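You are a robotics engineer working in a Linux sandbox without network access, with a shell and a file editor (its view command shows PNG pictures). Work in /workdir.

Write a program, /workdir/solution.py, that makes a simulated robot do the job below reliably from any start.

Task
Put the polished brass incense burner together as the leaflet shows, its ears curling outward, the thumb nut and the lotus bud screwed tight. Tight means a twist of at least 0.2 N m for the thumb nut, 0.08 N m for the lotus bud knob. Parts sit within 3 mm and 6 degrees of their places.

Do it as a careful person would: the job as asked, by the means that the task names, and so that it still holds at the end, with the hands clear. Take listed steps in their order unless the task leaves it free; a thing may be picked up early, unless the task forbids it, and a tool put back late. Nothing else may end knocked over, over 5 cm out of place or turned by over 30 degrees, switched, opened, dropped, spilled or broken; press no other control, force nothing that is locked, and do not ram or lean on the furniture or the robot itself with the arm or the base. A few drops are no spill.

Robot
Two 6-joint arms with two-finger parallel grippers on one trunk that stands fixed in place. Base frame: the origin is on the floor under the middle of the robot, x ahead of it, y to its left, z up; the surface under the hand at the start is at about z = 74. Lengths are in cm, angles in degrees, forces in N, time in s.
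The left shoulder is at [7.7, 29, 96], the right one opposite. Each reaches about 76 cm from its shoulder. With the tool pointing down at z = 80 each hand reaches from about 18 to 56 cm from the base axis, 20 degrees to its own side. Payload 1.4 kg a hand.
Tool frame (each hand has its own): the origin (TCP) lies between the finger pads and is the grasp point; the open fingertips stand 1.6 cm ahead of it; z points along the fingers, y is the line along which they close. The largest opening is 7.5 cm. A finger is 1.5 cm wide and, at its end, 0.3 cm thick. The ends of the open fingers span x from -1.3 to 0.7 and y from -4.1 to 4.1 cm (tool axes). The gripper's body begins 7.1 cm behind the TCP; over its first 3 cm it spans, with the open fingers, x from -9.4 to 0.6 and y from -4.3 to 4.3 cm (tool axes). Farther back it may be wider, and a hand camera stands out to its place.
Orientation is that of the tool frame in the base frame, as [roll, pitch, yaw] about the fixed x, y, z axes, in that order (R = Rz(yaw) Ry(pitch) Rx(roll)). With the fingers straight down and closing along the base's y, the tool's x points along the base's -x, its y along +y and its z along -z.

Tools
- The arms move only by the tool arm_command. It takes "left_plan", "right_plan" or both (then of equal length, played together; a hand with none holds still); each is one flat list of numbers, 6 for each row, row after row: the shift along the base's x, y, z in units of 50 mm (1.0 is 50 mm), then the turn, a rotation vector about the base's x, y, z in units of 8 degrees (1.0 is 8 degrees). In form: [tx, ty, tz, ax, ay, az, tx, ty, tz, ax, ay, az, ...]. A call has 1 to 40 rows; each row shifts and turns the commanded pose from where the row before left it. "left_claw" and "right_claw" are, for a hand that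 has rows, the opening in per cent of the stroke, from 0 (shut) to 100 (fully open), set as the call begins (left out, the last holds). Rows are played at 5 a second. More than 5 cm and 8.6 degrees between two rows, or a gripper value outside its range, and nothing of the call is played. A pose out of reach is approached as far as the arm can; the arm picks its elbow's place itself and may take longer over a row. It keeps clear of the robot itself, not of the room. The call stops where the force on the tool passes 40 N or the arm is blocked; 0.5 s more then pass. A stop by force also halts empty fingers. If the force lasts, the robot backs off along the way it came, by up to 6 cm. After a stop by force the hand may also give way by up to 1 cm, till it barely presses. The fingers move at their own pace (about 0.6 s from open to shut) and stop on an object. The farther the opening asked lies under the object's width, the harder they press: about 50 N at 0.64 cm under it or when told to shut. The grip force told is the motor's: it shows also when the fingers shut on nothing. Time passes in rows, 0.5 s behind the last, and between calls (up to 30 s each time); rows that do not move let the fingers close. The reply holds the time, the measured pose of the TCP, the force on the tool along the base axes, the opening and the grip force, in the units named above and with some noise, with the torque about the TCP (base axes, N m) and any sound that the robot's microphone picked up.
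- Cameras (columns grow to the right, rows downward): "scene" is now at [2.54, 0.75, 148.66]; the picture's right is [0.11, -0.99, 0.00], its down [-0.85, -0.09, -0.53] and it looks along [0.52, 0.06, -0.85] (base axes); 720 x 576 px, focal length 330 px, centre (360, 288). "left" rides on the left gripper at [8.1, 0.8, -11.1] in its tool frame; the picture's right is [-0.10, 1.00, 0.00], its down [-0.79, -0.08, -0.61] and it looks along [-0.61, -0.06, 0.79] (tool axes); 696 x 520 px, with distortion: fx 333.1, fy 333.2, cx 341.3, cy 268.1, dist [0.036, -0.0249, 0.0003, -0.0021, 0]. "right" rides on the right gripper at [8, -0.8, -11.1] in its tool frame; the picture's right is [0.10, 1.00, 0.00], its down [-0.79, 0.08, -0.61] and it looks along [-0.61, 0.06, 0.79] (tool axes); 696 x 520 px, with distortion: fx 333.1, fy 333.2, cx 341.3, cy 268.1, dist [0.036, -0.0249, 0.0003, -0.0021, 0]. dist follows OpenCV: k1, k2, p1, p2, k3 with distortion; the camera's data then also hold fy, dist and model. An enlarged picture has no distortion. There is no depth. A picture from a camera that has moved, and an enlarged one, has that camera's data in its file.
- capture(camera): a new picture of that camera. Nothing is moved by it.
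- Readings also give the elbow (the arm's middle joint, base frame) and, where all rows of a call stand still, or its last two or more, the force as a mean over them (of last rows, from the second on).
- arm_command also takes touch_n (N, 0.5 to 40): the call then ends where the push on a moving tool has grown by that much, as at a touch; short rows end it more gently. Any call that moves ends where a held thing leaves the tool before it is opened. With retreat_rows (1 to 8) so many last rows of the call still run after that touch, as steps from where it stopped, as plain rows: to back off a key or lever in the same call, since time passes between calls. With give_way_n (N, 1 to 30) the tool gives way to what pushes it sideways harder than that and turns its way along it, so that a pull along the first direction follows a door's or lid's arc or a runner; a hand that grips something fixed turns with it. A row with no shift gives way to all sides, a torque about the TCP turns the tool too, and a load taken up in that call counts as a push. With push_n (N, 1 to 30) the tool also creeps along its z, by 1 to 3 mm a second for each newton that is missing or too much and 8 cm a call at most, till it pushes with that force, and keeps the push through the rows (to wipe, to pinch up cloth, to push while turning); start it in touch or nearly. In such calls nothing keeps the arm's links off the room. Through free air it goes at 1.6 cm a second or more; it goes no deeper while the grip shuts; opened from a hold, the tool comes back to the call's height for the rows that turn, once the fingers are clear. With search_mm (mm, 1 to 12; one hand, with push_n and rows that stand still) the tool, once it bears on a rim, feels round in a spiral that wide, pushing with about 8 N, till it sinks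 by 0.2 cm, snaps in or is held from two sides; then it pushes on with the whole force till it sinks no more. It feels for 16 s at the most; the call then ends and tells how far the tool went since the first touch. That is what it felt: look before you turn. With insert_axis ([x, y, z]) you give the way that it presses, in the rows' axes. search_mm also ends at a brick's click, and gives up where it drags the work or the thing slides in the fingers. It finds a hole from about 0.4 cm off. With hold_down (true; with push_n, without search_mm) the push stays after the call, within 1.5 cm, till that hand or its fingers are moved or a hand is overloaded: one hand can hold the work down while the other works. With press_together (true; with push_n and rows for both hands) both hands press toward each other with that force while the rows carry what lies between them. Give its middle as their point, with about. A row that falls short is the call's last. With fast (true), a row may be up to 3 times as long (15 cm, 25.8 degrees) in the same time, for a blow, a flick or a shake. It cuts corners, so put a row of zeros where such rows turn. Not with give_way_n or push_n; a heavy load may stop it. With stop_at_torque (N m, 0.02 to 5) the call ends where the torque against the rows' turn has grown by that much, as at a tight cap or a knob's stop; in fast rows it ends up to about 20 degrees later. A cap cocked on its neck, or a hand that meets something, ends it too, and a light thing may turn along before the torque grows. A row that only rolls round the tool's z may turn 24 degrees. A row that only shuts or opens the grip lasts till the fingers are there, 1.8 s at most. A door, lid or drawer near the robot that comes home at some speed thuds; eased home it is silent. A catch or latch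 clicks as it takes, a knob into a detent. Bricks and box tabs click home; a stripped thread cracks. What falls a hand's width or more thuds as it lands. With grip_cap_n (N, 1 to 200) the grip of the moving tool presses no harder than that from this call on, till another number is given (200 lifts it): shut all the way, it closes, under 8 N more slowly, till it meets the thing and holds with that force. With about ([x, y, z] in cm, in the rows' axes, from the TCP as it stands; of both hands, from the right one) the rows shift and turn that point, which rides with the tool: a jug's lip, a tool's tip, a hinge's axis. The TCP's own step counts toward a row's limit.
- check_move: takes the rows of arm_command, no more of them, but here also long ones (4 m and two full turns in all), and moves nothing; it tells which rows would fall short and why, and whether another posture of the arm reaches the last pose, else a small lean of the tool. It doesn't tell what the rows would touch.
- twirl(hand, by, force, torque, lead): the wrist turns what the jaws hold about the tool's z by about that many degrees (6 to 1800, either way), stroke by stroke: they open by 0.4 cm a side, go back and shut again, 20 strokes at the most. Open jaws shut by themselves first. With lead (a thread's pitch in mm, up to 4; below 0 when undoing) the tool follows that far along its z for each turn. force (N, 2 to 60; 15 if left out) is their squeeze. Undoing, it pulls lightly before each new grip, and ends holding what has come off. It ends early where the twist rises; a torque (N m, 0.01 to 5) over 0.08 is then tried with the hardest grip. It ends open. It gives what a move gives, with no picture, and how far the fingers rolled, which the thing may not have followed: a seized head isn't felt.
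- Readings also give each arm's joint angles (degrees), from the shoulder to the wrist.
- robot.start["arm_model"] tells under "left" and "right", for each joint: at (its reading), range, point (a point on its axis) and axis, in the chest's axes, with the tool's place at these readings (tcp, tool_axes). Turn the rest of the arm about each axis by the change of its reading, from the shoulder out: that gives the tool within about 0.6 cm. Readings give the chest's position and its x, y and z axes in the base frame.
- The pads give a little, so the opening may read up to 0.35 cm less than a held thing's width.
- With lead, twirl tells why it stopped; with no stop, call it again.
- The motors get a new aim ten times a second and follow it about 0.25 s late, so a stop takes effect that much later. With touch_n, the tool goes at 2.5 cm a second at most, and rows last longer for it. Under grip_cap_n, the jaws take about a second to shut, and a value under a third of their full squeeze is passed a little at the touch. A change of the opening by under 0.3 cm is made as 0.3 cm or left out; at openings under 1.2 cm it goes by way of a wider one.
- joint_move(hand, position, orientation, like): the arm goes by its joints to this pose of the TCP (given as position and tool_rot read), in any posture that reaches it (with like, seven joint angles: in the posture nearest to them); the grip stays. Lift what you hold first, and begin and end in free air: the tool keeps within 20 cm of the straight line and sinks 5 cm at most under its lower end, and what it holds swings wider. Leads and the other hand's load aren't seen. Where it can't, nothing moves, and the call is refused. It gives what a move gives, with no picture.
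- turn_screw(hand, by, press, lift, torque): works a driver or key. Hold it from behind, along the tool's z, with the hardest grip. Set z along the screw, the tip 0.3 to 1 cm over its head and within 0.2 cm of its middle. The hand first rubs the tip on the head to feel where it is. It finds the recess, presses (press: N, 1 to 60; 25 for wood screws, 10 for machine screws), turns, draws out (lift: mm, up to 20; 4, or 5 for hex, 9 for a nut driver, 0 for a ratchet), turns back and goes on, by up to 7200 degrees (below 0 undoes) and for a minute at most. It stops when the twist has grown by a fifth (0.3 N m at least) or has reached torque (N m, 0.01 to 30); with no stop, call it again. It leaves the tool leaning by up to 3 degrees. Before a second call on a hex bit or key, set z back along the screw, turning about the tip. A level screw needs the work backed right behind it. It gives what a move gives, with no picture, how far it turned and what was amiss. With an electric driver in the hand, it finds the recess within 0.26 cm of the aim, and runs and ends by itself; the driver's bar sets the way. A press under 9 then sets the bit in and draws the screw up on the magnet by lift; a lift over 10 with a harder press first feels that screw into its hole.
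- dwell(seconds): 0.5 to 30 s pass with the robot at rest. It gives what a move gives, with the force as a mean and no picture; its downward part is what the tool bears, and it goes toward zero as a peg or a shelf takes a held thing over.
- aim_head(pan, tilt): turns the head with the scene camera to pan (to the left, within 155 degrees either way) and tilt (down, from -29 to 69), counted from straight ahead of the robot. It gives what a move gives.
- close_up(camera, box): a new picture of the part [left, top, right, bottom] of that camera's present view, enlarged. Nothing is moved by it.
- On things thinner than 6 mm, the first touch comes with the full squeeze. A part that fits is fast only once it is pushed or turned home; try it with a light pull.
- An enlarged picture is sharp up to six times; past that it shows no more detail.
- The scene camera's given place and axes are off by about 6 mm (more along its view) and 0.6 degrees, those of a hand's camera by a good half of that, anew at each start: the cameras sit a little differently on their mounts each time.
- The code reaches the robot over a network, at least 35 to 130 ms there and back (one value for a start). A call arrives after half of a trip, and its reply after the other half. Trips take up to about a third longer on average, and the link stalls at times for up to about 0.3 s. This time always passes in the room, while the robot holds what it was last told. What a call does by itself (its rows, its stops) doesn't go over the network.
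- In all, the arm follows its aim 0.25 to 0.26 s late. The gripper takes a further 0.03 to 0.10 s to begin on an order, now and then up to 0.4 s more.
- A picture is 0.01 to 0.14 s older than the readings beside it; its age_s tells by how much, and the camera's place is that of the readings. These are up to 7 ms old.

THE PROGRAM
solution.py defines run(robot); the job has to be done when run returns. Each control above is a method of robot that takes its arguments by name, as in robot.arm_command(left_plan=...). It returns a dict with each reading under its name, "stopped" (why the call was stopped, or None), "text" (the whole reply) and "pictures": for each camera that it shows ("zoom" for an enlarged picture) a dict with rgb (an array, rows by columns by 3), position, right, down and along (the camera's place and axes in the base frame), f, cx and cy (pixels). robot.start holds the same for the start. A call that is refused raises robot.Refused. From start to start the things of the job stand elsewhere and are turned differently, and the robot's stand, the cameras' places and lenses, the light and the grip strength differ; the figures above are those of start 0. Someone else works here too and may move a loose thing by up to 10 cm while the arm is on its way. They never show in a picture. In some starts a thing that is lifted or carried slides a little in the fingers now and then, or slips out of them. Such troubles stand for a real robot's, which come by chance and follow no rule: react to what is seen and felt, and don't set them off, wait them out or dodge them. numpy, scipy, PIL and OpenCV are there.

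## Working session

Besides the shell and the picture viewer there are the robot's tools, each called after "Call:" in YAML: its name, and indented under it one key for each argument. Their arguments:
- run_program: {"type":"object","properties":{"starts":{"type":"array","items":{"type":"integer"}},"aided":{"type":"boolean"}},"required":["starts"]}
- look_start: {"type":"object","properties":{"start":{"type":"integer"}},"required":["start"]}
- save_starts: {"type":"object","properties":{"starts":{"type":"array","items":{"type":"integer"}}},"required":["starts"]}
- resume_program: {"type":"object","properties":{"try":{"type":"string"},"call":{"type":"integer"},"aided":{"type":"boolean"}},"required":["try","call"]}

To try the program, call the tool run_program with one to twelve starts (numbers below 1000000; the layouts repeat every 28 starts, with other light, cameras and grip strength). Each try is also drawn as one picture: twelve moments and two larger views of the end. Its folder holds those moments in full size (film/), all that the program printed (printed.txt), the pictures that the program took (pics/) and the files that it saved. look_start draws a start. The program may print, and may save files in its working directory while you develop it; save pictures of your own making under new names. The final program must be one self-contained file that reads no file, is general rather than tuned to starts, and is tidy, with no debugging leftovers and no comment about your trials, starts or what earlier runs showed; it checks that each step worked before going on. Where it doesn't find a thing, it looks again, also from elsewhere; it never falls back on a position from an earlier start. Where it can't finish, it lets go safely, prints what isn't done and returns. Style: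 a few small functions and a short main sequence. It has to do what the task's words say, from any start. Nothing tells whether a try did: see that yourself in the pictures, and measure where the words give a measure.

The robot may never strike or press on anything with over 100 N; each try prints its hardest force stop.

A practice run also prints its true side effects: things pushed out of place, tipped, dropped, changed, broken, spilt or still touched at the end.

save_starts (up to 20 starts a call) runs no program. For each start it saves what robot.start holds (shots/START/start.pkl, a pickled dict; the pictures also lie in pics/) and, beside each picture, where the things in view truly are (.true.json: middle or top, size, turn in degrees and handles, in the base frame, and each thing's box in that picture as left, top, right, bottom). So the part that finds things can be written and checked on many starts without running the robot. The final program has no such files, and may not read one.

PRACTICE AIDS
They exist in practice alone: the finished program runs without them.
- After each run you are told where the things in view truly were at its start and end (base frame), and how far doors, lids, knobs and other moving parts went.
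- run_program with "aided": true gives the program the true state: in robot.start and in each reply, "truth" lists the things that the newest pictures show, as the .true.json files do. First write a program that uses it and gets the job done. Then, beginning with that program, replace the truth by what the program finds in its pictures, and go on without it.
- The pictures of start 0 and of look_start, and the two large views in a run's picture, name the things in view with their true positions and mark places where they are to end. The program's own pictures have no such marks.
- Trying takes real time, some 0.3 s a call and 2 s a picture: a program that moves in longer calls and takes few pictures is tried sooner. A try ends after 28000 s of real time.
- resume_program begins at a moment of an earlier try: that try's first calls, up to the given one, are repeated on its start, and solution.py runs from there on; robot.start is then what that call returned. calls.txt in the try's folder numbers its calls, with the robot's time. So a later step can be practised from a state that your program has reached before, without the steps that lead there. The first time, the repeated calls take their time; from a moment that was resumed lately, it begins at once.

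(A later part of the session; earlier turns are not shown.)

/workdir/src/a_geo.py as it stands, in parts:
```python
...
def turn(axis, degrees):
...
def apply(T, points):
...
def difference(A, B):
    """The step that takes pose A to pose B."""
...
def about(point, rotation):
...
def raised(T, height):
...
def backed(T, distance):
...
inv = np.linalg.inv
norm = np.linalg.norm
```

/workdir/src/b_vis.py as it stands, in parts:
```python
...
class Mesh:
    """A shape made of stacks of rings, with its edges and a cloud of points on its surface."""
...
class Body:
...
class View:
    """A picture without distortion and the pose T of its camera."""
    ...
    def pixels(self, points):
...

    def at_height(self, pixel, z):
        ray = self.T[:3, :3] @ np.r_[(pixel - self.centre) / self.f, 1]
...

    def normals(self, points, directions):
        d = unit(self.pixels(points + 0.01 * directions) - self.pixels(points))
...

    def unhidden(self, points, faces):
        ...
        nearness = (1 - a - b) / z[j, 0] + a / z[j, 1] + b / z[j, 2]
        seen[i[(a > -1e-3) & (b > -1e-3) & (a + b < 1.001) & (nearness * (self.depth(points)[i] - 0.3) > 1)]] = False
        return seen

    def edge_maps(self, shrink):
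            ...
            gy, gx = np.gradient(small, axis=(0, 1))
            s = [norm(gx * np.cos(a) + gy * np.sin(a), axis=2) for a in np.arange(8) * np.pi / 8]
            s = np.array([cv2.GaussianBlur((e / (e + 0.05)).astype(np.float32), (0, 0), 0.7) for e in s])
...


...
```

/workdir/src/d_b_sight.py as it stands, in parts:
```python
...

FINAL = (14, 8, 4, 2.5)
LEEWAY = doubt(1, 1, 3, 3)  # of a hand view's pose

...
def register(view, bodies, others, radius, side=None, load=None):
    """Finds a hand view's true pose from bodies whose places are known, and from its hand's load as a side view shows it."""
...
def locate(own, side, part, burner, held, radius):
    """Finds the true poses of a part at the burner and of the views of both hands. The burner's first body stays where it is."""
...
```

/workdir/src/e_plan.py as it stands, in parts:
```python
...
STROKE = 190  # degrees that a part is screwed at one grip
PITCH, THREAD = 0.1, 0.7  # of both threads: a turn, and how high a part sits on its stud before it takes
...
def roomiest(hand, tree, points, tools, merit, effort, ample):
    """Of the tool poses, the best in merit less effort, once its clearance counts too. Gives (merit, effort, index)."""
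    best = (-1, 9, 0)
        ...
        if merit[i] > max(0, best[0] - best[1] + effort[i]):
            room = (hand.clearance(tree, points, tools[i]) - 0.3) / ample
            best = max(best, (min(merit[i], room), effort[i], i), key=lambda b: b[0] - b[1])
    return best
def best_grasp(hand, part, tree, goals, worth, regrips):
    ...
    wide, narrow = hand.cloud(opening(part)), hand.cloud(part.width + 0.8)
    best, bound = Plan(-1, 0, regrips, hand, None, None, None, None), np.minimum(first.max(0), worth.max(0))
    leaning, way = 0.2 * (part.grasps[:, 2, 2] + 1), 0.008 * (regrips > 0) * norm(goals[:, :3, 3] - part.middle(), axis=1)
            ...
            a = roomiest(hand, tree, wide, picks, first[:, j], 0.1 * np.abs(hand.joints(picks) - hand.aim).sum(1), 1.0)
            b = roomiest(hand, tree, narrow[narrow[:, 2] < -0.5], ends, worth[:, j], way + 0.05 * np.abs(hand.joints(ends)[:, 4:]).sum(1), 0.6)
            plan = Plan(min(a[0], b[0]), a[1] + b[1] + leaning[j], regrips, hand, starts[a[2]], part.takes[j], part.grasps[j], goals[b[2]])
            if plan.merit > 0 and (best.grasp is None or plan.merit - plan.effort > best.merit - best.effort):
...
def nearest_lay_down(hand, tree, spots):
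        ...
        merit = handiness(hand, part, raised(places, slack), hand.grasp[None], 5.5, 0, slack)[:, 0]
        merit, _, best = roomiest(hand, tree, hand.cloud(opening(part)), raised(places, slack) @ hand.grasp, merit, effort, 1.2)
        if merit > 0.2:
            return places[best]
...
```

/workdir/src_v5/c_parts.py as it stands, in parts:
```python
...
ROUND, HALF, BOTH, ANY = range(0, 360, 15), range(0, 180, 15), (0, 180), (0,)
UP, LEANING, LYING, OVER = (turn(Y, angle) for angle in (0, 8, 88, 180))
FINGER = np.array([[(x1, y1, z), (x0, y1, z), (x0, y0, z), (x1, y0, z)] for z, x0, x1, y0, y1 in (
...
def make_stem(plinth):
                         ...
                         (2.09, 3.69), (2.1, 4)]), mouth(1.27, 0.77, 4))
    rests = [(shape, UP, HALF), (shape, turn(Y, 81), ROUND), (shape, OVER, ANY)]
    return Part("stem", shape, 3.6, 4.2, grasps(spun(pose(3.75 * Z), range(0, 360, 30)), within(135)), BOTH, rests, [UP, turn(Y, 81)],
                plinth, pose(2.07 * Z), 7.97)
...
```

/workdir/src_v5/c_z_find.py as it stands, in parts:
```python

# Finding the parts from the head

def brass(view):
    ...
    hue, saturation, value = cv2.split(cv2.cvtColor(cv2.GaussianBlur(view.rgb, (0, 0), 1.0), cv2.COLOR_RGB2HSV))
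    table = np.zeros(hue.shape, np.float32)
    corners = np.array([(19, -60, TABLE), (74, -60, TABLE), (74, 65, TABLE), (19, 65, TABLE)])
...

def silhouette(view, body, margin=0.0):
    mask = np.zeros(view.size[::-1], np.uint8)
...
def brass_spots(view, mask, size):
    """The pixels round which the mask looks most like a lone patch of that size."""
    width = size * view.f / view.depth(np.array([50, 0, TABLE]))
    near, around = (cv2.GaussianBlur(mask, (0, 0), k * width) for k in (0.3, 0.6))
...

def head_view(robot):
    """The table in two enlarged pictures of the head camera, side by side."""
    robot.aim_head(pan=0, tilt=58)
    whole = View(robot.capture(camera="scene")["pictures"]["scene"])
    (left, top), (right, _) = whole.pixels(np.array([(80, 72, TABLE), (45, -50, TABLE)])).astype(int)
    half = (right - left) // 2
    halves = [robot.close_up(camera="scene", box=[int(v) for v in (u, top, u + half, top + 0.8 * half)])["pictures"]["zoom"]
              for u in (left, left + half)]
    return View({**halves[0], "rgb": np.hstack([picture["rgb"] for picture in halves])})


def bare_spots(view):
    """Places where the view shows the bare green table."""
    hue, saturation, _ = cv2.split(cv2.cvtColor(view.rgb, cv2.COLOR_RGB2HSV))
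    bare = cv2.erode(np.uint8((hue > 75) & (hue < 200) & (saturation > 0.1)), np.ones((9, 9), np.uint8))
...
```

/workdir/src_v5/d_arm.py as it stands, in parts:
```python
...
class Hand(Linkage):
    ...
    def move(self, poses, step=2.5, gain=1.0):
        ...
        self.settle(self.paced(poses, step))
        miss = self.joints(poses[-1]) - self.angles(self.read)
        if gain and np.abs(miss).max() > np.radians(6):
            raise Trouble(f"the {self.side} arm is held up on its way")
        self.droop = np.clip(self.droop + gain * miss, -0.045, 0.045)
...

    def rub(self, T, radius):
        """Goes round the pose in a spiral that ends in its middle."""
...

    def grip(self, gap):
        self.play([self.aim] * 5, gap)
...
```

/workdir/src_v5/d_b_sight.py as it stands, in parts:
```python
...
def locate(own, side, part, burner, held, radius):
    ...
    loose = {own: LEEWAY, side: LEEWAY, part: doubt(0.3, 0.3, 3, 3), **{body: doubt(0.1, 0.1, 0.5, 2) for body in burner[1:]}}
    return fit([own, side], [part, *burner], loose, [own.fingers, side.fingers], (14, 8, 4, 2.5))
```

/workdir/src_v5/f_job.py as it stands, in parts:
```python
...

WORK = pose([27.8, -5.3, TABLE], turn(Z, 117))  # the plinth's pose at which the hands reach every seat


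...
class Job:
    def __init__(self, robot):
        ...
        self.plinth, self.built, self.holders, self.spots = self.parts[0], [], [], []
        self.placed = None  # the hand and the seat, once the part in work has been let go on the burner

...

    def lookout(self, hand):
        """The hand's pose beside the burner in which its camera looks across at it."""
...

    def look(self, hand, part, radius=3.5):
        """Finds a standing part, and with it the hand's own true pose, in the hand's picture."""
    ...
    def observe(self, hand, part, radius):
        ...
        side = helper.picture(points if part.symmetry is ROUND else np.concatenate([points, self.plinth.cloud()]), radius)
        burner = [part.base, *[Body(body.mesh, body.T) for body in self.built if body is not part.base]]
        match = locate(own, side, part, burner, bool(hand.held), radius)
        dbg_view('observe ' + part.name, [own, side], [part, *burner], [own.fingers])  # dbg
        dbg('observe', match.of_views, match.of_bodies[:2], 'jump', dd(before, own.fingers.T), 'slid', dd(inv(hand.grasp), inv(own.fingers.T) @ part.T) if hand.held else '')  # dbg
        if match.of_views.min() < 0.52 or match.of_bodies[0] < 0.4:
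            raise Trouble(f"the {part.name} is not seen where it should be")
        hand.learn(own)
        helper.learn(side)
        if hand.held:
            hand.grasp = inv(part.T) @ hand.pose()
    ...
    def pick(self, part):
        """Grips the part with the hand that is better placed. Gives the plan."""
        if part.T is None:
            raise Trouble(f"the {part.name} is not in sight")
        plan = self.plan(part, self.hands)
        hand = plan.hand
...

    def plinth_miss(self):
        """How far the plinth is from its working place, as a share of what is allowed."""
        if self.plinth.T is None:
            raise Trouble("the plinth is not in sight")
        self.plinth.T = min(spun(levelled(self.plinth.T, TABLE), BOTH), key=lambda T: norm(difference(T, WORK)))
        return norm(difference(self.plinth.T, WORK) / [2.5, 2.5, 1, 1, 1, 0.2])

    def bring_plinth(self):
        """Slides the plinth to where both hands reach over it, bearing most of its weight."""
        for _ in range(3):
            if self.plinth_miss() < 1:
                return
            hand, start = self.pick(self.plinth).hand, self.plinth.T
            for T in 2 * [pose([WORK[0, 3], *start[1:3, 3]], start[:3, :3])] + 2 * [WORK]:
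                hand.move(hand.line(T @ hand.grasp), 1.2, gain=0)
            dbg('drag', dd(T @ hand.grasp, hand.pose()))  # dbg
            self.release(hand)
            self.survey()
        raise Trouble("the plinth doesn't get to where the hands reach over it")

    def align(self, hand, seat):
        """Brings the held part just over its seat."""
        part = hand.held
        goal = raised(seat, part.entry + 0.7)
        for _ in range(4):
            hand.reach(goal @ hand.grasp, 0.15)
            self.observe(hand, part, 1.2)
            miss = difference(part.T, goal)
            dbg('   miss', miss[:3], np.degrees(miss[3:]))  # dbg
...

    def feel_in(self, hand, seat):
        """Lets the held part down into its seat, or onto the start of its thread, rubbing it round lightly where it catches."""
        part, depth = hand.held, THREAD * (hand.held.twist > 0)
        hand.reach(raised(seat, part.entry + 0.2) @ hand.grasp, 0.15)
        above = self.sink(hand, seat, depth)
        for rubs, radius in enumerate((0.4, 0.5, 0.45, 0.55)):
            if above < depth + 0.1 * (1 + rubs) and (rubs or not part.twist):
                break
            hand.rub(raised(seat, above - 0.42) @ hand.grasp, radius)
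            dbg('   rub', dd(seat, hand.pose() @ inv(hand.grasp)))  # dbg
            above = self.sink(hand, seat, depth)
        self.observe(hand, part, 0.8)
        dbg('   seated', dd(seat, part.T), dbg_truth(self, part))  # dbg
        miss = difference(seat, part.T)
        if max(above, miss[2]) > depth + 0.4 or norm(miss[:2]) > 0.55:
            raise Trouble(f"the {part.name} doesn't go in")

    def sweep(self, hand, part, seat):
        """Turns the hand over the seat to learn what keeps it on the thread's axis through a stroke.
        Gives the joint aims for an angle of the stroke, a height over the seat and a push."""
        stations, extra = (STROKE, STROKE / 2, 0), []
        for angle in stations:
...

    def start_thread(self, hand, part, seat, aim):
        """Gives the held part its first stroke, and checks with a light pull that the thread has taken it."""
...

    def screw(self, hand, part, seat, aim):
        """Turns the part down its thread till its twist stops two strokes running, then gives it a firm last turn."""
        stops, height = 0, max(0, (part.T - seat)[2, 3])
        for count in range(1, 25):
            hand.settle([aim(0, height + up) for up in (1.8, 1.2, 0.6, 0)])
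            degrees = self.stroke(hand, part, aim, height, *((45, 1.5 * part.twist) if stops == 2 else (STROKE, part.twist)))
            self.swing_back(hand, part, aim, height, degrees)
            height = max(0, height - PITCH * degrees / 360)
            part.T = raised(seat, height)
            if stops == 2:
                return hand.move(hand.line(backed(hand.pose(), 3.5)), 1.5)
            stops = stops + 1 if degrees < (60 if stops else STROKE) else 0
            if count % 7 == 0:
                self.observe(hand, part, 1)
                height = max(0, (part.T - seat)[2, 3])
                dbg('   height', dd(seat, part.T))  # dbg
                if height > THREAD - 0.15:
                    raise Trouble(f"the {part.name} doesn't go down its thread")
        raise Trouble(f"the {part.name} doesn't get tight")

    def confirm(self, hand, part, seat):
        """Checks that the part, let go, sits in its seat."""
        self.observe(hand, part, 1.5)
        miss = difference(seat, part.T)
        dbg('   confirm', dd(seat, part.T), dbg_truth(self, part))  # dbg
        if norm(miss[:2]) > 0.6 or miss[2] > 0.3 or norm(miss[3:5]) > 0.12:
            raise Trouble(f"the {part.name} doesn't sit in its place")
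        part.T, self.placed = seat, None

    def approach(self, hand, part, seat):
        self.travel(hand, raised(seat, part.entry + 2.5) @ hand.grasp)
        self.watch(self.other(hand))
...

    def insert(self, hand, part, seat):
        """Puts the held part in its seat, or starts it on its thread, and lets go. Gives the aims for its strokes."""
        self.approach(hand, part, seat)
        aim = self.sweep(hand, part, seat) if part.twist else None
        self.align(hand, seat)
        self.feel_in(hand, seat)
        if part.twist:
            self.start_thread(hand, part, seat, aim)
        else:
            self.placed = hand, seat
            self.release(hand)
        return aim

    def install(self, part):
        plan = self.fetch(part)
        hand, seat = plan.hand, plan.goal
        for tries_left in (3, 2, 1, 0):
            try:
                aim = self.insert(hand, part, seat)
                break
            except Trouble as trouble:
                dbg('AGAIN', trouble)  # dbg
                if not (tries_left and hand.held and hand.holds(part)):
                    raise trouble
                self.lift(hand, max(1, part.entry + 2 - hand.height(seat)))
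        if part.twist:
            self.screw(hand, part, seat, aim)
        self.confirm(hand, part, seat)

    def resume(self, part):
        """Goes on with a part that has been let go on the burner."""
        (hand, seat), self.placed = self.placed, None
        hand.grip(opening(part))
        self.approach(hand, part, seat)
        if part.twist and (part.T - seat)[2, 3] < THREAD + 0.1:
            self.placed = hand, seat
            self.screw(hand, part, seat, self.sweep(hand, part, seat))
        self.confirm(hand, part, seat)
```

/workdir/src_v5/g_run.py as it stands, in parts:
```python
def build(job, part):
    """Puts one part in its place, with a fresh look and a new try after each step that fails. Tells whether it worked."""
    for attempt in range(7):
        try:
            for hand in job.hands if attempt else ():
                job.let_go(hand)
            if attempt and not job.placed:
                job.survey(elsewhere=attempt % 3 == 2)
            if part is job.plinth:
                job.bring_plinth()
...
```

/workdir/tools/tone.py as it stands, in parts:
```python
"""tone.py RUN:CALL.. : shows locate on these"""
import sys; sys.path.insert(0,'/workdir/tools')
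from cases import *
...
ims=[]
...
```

View /workdir/v/a.png

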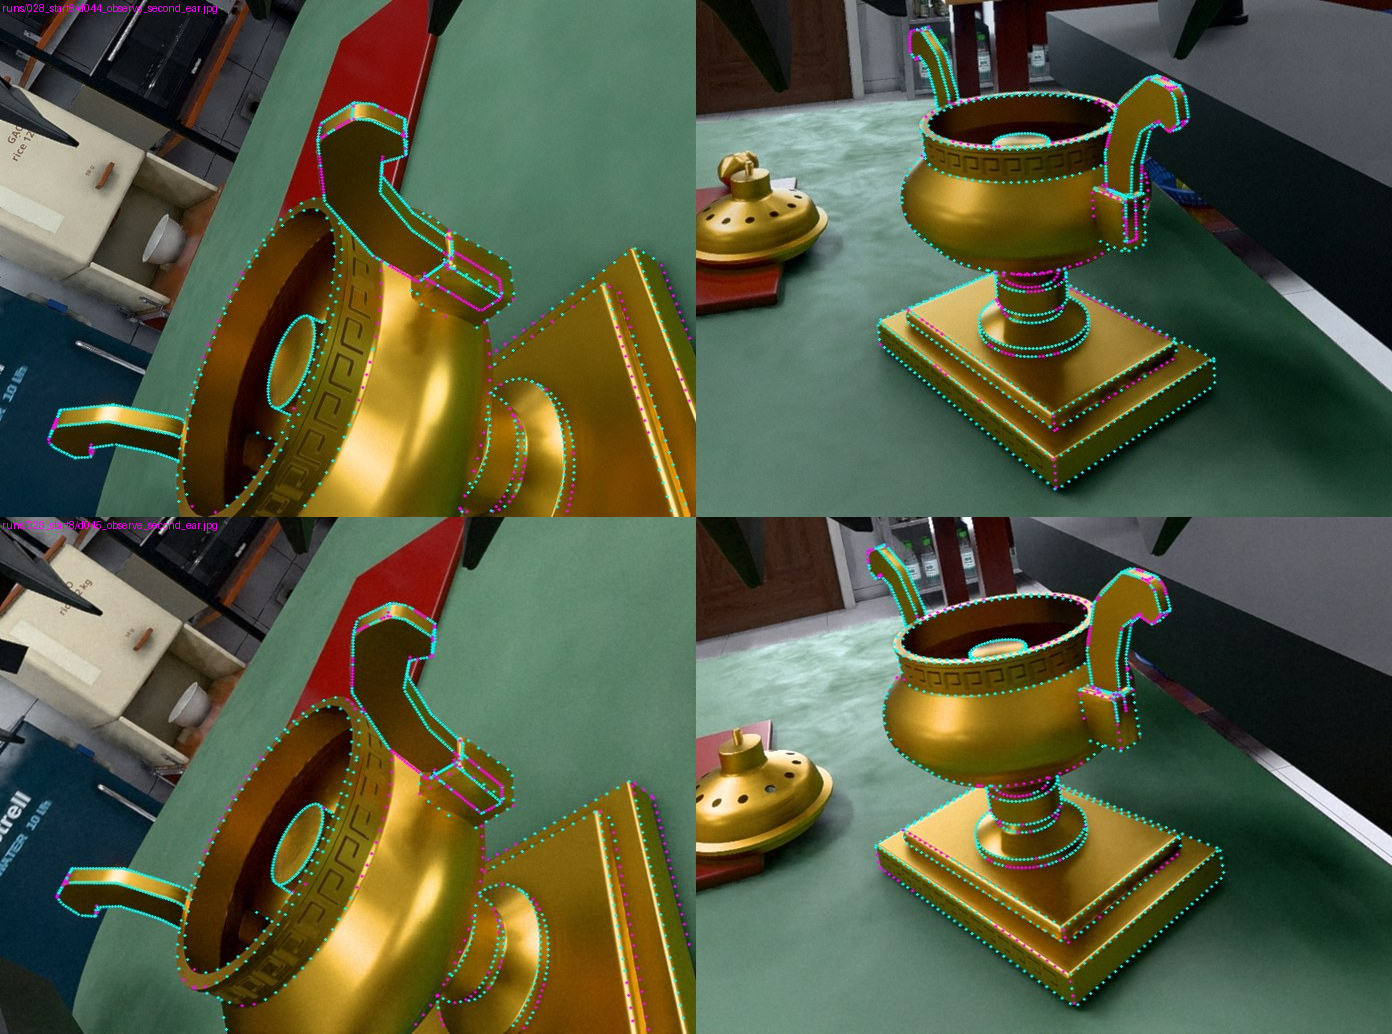

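```bash
cd /workdir; export OMP_NUM_THREADS=1; cat > /tmp/p.py <<'E'
import sys; sys.path.insert(0,'/workdir/tools')
from ed import *
# vision
sub('b_vis.py',"(self.depth(points)[i] - 0.3)","(self.depth(points)[i] - 0.15)")
between('b_vis.py','    def at_height(','    def normals(','''    def at_height(self, pixels, z):
        rays = (pixels - self.centre) / self.f @ self.T[:3, :2].T + self.T[:3, 2]
        return self.T[:3, 3] + rays * (z - self.T[2, 3]) / np.minimum(rays[..., 2:], -0.01)

''')
sub('d_b_sight.py',"FINAL = (14, 8, 4, 2.5)\n",""); sub('d_b_sight.py',"FINAL)","(14, 8, 4, 2.5))")
# parts
sub('c_parts.py',"UP, LEANING, LYING, OVER = (turn(Y, angle) for angle in (0, 8, 88, 180))","UP, LEANING, LYING, SLUMPED, OVER = (turn(Y, angle) for angle in (0, 8, 87, 98.5, 180))")
sub('c_parts.py',"(shape, turn(Y, 81), ROUND)","(shape, SLUMPED, ROUND)"); sub('c_parts.py',"[UP, turn(Y, 81)]","[UP, SLUMPED]")
# finding
between('c_z_find.py','    table = np.zeros(hue.shape','def silhouette','''    x, y, _ = view.at_height(np.indices(view.size).T, TABLE).transpose(2, 0, 1)
    return np.float32((x > 16) & (x < 74) & (y > -60) & (y < 65) & (hue > 26) & (hue < 68) & (saturation > 0.35) & (value > 45))


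''')
sub('c_z_find.py',"view.depth(np.array([50, 0, TABLE]))","view.depth(view.at_height(view.size / 2, TABLE))")
sub('c_z_find.py',"# Finding the parts from the head","# Finding the parts on the table")
between('c_z_find.py','def head_view(','def bare_spots','''def head_view(robot):
    """The table in four enlarged pictures of the head camera, joined into one."""
    robot.aim_head(pan=0, tilt=58)
    whole = View(robot.capture(camera="scene")["pictures"]["scene"])
    (left, top), (right, _), (_, bottom) = whole.pixels(np.array([(80, 72, TABLE), (45, -50, TABLE), (17, 0, TABLE)])).astype(int).tolist()
    width = (right - left) // 10 * 5
    height = width * 4 // 5
    tiles = [[robot.close_up(camera="scene", box=[u, v, u + width, v + height])["pictures"]["zoom"] for u in (left, left + width)]
             for v in (top, top + height)]
    rgb = np.vstack([np.hstack([tile["rgb"] for tile in row]) for row in tiles])
    return View({**tiles[0][0], "rgb": rgb[:len(rgb) * (bottom - top) // (2 * height)]})


''')
# arm
sub('d_arm.py','''        miss = self.joints(poses[-1]) - self.angles(self.read)
        if gain and np.abs(miss).max() > np.radians(6):
''','''        miss = np.clip(self.joints(poses[-1]), *LIMITS) - self.angles(self.read)
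        if gain and np.abs(miss).max() > np.radians(6):
            dbg('held up', np.degrees(miss), np.degrees(self.aim), self.reply[self.side + '_ft_force'], self.read[:3, 3])  # dbg
''')
between('d_arm.py','    def rub(','    def grip(','''    def rub(self, T, radius=0.5, press=2):
        """Presses the held part lightly down and goes round the pose in a spiral that ends in its middle."""
        ways, push = np.sqrt(np.r_[0, np.linspace(0, 1, 28), 0]), self.bearing(T, inv(self.grasp)[:3, 3], -press)
        self.settle([self.aim_for(pose(radius * way * turn(Z, 1080 * way) @ X) @ T) + push for way in ways])

''')
# plan
sub('e_plan.py','''    """Of the tool poses, the best in merit less effort, once its clearance counts too. Gives (merit, effort, index)."""''','''    """Of the tool poses, the best in merit less effort, once the clearance there and on the way in counts too.
    Gives (merit, effort, index)."""''')
sub('e_plan.py','''            room = (hand.clearance(tree, points, tools[i]) - 0.3) / ample
''','''            room = min(hand.clearance(tree, points, backed(tools[i], back)) - margin for back, margin in ((0, 0.3), (5.5, 1.2))) / ample
''')
sub('e_plan.py','''            b = roomiest(hand, tree, narrow[narrow[:, 2] < -0.5], ends, worth[:, j], way + 0.05 * np.abs(hand.joints(ends)[:, 4:]).sum(1), 0.6)
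''','''            b = roomiest(hand, tree, points, ends, worth[:, j], way + 0.05 * np.abs(hand.joints(ends)[:, 4:]).sum(1), ample)
''')
sub('e_plan.py','''    best, bound = Plan(''','''    points, ample = (wide, 2.3) if regrips else (narrow[narrow[:, 2] < -0.5], 0.6)
    best, bound = Plan(''')
sub('e_plan.py',"merit, effort, 1.2)\n        if merit > 0.2","merit, effort, 2.3)\n        if merit > 0.2")
# job
sub('f_job.py','''WORK = pose([27.8, -5.3, TABLE], turn(Z, 117))  # the plinth's pose at which the hands reach every seat
''','''WORK = pose([28.3, -8.5, TABLE], turn(Z, 116))  # the plinth's pose at which the hands reach every seat
TRIES = [np.r_[shift * turn(Z, way) @ X, 0, 0, np.radians(yaw)]  # steps from a seat at which a part is let down in turn
         for shift, way, yaw in ((0, 0, 0), (0.04, 0, 0), (0.16, 116, 4), (0.16, 296, -4), (0.16, 26, -4), (0.16, 206, 4))]
''')
sub('f_job.py',"# the hand and the seat, once the part in work has been let go on the burner","# once the part in work has been let go on the burner: the hand, and the seat on the part's base")
between('f_job.py','    def lookout(','    def look(','''    def lookout(self, hand, lean=45):
        """The hand's pose beside the burner in which its camera looks across at it."""
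        side, middle = np.sign(hand.base[1]), (self.plinth.T if self.built else WORK)[:3, 3]
        poses = [about(middle, turn(Z, -side * swing)) @ aimed(middle + [4, 22 * side, 21], -93 * side, lean) for swing in within(30)]
        return poses[np.argmax(np.minimum(hand.ease(np.array(poses)), 0.7) - np.abs(within(30)) / 100)]

    def watch(self, hand, lean=45):
        T = self.lookout(hand, lean)
        if norm(difference(hand.pose(), T) * [1, 1, 1, 10, 10, 10]) > 4.5:
            self.travel(hand, T)
            hand.grip(7.5)

    # Seeing

    def find_burner(self, view, mask):
        """Finds the burner, as far as it is built, and moves what is on it along."""
        parts = self.built + [part for part in self.parts if part not in self.built and self.placed and self.on_burner(part.T)]
        local = [inv(self.plinth.T) @ part.T for part in parts]
        whole = Mesh(*[apply(T, stack) for T, part in zip(local, self.built) for stack in part.shape.stacks])
        _, found = find(view, mask, [(whole, UP, ROUND)], Body(whole, self.plinth.T))
        if found is not None:
            found = min(spun(levelled(found, TABLE), BOTH), key=lambda T: norm(difference(T, self.plinth.T)))
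            dbg('burner', dd(self.plinth.T, found))  # dbg
            for T, part in zip(local, parts):
                part.T = found @ T
        for part in parts:
            mask[silhouette(view, part, 0.5)] = 0

    def survey(self, elsewhere=False):
        """Finds the burner and the loose parts from the head."""
        for hand in self.hands:
            self.park(hand, elsewhere)
        view = head_view(self.robot)
        mask, self.spots = brass(view), bare_spots(view)
        if self.built:
            self.find_burner(view, mask)
        loose = [part for part in self.parts if part not in self.built]
        for part in sorted(loose, key=lambda p: (-max(p.shape.breadth, 3), p is loose[0])):
            mesh, T = find(view, mask, part.rests, part)
            if T is not None or not self.on_burner(part.T):
                part.mesh, part.T = mesh, T
        dbg_view('survey', [view], self.around())  # dbg
        dbg('survey', len(self.spots), [(p.name[:6], None if p.T is None else p.middle().round().tolist() + [round(float(p.T[2, 2]), 2)]) for p in self.parts if p not in self.built])  # dbg

    def search(self, part):
        """Looks with each hand's camera for a part that the head doesn't see."""
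        for hand in self.hands:
            if part.T is None:
                self.park(self.other(hand))
                self.watch(hand, 20)
                view = hand.picture(apply(WORK, [(0, 0, 0), (-3, -6, 0)]), 15)
                if self.built:
                    register(view, self.built, [], 3)
                mask = brass(view)
                for body in self.around():
                    mask[silhouette(view, body, 0.6)] = 0
                part.mesh, part.T = find(view, mask, part.rests, part)
                dbg_view('search', [view], self.around())  # dbg
        if part.T is None:
            raise Trouble(f"the {part.name} is not in sight")

''')
sub('f_job.py','''        match = locate(own, side, part, burner, bool(hand.held), radius)
''','''        seen = Body(part.mesh, part.T)
        match = locate(own, side, seen, burner, bool(hand.held), radius)
        seen.name = part.name  # dbg
''')
sub('f_job.py','''        burner = [part.base, *[Body(body.mesh, body.T) for body in self.built if body is not part.base]]
''','''        built = sorted(self.built, key=lambda body: body is not part.base)
        burner = [Body(body.mesh, body.T) for body in built]
''')
sub('f_job.py',"[own, side], [part, *burner], [own.fingers])  # dbg","[own, side], [seen, *burner], [own.fingers])  # dbg")
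sub('f_job.py',"inv(own.fingers.T) @ part.T) if hand.held","inv(own.fingers.T) @ seen.T) if hand.held")
sub('f_job.py','''        hand.learn(own)
        helper.learn(side)
''','''        for body, fitted in zip([part, *built], [seen, *burner]):
            body.T = fitted.T
        hand.learn(own)
        helper.learn(side)
''')
sub('f_job.py','''        if part.T is None:
            raise Trouble(f"the {part.name} is not in sight")
        plan = self.plan(part, self.hands)''','''        self.search(part)
        plan = self.plan(part, self.hands)''')
between('f_job.py','    def plinth_miss(','    def align(','''    def plinth_miss(self):
        """How far the plinth is from its working place, 10 degrees counting as 1.5 cm."""
        self.search(self.plinth)
        self.plinth.T = min(spun(levelled(self.plinth.T, TABLE), BOTH), key=lambda T: norm(difference(T, WORK)))
        return norm(difference(self.plinth.T, WORK) * [1, 1, 0, 0, 0, 9])

    def drag(self, hand, goal):
        """Takes the tool to the goal, aiming beyond it by as much as its load holds it back."""
        lag = np.zeros(3)
        for _ in range(3):
            hand.move(hand.line(pose(lag) @ goal), 1.2, gain=0)
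            lag = np.clip(lag + 0.7 * (goal - hand.pose())[:3, 3] * [1, 1, 0], -3, 3)
        dbg('drag', dd(goal, hand.pose()), lag)  # dbg

    def bring_plinth(self):
        """Slides the plinth to where both hands reach over it, bearing most of its weight."""
        for allowed in (1.5, 2.2, 2.8):
            if self.plinth_miss() < allowed:
                return
            hand, start = self.pick(self.plinth).hand, self.plinth.T
            for T in (pose([WORK[0, 3], *start[1:3, 3]], start[:3, :3]), WORK):
                self.drag(hand, T @ hand.grasp)
            self.release(hand)
            self.survey()
        if self.plinth_miss() > 3:
            raise Trouble("the plinth doesn't get to where the hands reach over it")

''')
between('f_job.py','    def feel_in(','    def sweep(','''    def feel_in(self, hand, seat):
        """Lets the held part down into its seat, or onto the start of its thread. Where it catches, it is rubbed round
        lightly, then lifted a little and tried beside."""
        part, depth, above = hand.held, THREAD * (hand.held.twist > 0), hand.held.entry - 0.15
        for T in (nudged(seat, step) for step in TRIES):
            hand.reach(raised(T, above + 0.35) @ hand.grasp, 0.1)
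            above = self.sink(hand, T, depth)
            if above > depth + 0.12:
                hand.rub(raised(T, above) @ hand.grasp)
                dbg('   rub', dd(seat, hand.pose() @ inv(hand.grasp)))  # dbg
                self.sink(hand, T, depth)
            self.observe(hand, part, 0.8)
            dbg('   seated', dd(seat, part.T), dbg_truth(self, part))  # dbg
            above = hand.height(seat)
            if norm((part.T - seat)[:2, 3]) > 0.6:
                break
            if above < depth + min(0.35, (part.entry - depth) / 2):
                return
        raise Trouble(f"the {part.name} doesn't go in")

''')
between('f_job.py','    def start_thread(','    def approach(','''    def screw(self, hand, part, seat, aim):
        """Turns the part down its thread till its twist stops two strokes running, then gives it a firm last turn."""
        stops, height = 0, max(0, (part.T - seat)[2, 3])
        for count in range(1, 25):
            if not hand.holds(part):
                hand.settle([aim(0, height + up) for up in (1.8, 1.2, 0.6, 0)])
            degrees = self.stroke(hand, part, aim, height, *((45, 1.5 * part.twist) if stops == 2 else (STROKE, part.twist)))
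            self.swing_back(hand, part, aim, height, degrees)
            height = max(0, height - PITCH * degrees / 360)
            part.T = raised(seat, height)
            if stops == 2:
                return hand.move(hand.line(backed(hand.pose(), 3.5)), 1.5)
            stops = stops + 1 if degrees < (60 if stops else STROKE) else 0
            if count % 7 == 0:
                self.observe(hand, part, 1)
                height = max(0, (part.T - seat)[2, 3])
                dbg('   height', dd(seat, part.T))  # dbg
                if height > THREAD - 0.15:
                    raise Trouble(f"the {part.name} doesn't go down its thread")
        raise Trouble(f"the {part.name} doesn't get tight")

    def confirm(self, hand, part, seat):
        """Checks that the part, let go, sits in its seat."""
        self.observe(hand, part, 1.5)
        miss, self.placed = difference(seat, part.T), None
        dbg('   confirm', dd(seat, part.T), dbg_truth(self, part))  # dbg
        if norm(miss[:2]) > 0.6 or miss[2] > 0.3 or norm(miss[3:5]) > 0.12:
            raise Trouble(f"the {part.name} doesn't sit in its place")
        part.T = levelled(part.T, part.T[2, 3])

''')
between('f_job.py','    def insert(',None,'''    def insert(self, hand, part, seat):
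        """Puts the held part in its seat, or on the start of its thread. Gives the aims for its strokes."""
        for tries_left in (2, 1, 0):
            try:
                self.approach(hand, part, seat)
                aim = self.sweep(hand, part, seat) if part.twist else None
                self.align(hand, seat)
                self.feel_in(hand, seat)
                return aim
            except Trouble as trouble:
                dbg('AGAIN', trouble)  # dbg
                if not (tries_left and hand.holds(part)):
                    raise trouble
                self.lift(hand, max(1, part.entry + 2 - hand.height(seat)))

    def install(self, part):
        plan = self.fetch(part)
        hand, seat = plan.hand, plan.goal
        aim = self.insert(hand, part, seat)
        self.placed = hand, inv(part.base.T) @ seat
        if part.twist:
            hand.unload()
            self.screw(hand, part, seat, aim)
        else:
            self.release(hand)
        self.confirm(hand, part, seat)

    def resume(self, part):
        """Goes on with a part that has been let go on the burner. If one like it lies on the table, that is taken next."""
        placed = hand, _ = self.placed
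        seat = part.base.T @ placed[1]
        if not self.on_burner(part.T):
            self.placed, part.mesh, part.T = None, part.shape, seat
        hand.grip(opening(part))
        self.approach(hand, part, seat)
        if part.twist and norm((part.T - seat)[:3, 3]) < THREAD + 0.1:
            self.placed = placed
            self.screw(hand, part, seat, self.sweep(hand, part, seat))
        self.confirm(hand, part, seat)
''')
sub('g_run.py','''            for hand in job.hands if attempt else ():
                job.let_go(hand)
            if attempt and not job.placed:
                job.survey(elsewhere=attempt % 3 == 2)
''','''            if attempt:
                for hand in job.hands:
                    job.let_go(hand)
                job.survey(elsewhere=attempt % 3 == 2)
''')
sub('g_run.py','range(7)','range(8)')
E
python3 /tmp/p.py && cat > /tmp/e5.py <<'E'
import sys; sys.path.insert(0,'/workdir/tools')
from tplan import *
job=mkjob(0,3)
for h in job.hands:
  for lean in (45,20):
    T=job.lookout(h,lean); print(h.side,lean,T[:3,3],h.ease(T[None]),np.degrees(h.angles(T)).round(),(T@h.mount)[:3,3],(T@h.mount)[:3,2])
    m=WORK[:3,3]; s=np.sign(h.base[1]); print([round(float(h.ease((about(m, turn(Z, -s * w)) @ aimed(m + [4, 22 * s, 21], -93 * s, lean))[None])[0]),1) for w in within(30)])
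E
python3 /tmp/e5.py; python3 tools/tone.py 028_start6:313 028_start8:331 028_start6:282 | grep -v guesses
```

```text
left 45 [32.3 13.5 95. ] [2.92] [-16.  -1. 103.  65.  43.  71.] [33.7  26.83 97.09] [-0.11 -0.99 -0.13]
[-1.6, -1.0, -0.2, 0.7, 1.4, 2.1, 2.9, 2.5, 2.0, 1.4, 0.8, 0.1, -0.6]
left 20 [32.3 13.5 95. ] [2.23] [-30.   4.  92.  74.  18.  62.] [ 33.59  24.7  102.55] [-0.1  -0.84 -0.53]
[-0.9, -0.5, 0.1, 0.8, 1.6, 2.4, 2.2, 2.0, 1.8, 1.5, 1.1, 0.8, 0.3]
right 45 [ 24.53 -30.54  95.  ] [0.69] [ -29.  -16.  115.   92.  -44. -107.] [ 21.36 -43.78  97.16] [ 0.23  0.96 -0.13]
[-0.6, 0.0, 0.7, 0.5, 0.2, -0.0, -0.3, -0.6, -0.8, -1.0, -1.3, -1.5, -1.9]
right 20 [ 32.3 -30.5  95. ] [1.23] [ -4.  -1.  97.  86. -20. -98.] [ 33.73 -41.84 102.7 ] [-0.1   0.84 -0.54]
[-0.6, -0.0, 0.6, 1.2, 1.4, 1.3, 1.2, 1.1, 0.9, 0.5, 0.3, -0.0, -0.3]
028_start6:313 4 [0.73 0.76] [0.7  0.75 0.74 0.64 0.96 0.82] [ 0.01  0.01  0.01  0.28  0.05 -0.09] [-0.09  0.02 -0.11 -0.16  0.08  0.16]
028_start8:331 2 [0.72 0.8 ] [0.73 0.73 0.8  0.69 0.96 0.81] [-0.02 -0.05  0.05  0.35 -0.05 -0.53] [ 0.13  0.13 -0.14 -0.31  0.09 -0.19]
028_start6:282 3 [0.69 0.76] [0.75 0.73 0.77 0.64 0.89] [-0.01 -0.02  0.01 -0.34  0.1   0.36] [-0.23 -0.03 -0.05 -0.04  0.01  0.36]
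```

```bash
cd /workdir; ls; ls src tools; wc -l src/*
```

```text
cache
old
pics
runs
shots
solution.py
src
src_v3
src_v4
src_v5
start0
tools
v
src:
a_geo.py
b_vis.py
c_parts.py
c_z_find.py
d_arm.py
d_b_sight.py
e_plan.py
f_job.py
g_run.py
x_dbg.py

tools:
build.py
cases.py
ck.py
dcall.py
dv.py
ed.py
exp1.py
exp2.py
f3.py
f4.py
f5.py
f6.py
ins.py
main_dev.py
mont.py
rep.py
shape.py
summ.sh
t7.py
t8.py
t9.py
tfind.py
tloc.py
tobs.py
tone.py
tplan.py
   59 src/a_geo.py
  227 src/b_vis.py
  140 src/c_parts.py
   85 src/c_z_find.py
  244 src/d_arm.py
   57 src/d_b_sight.py
  119 src/e_plan.py
  435 src/f_job.py
   46 src/g_run.py
   55 src/x_dbg.py
 1467 total
```

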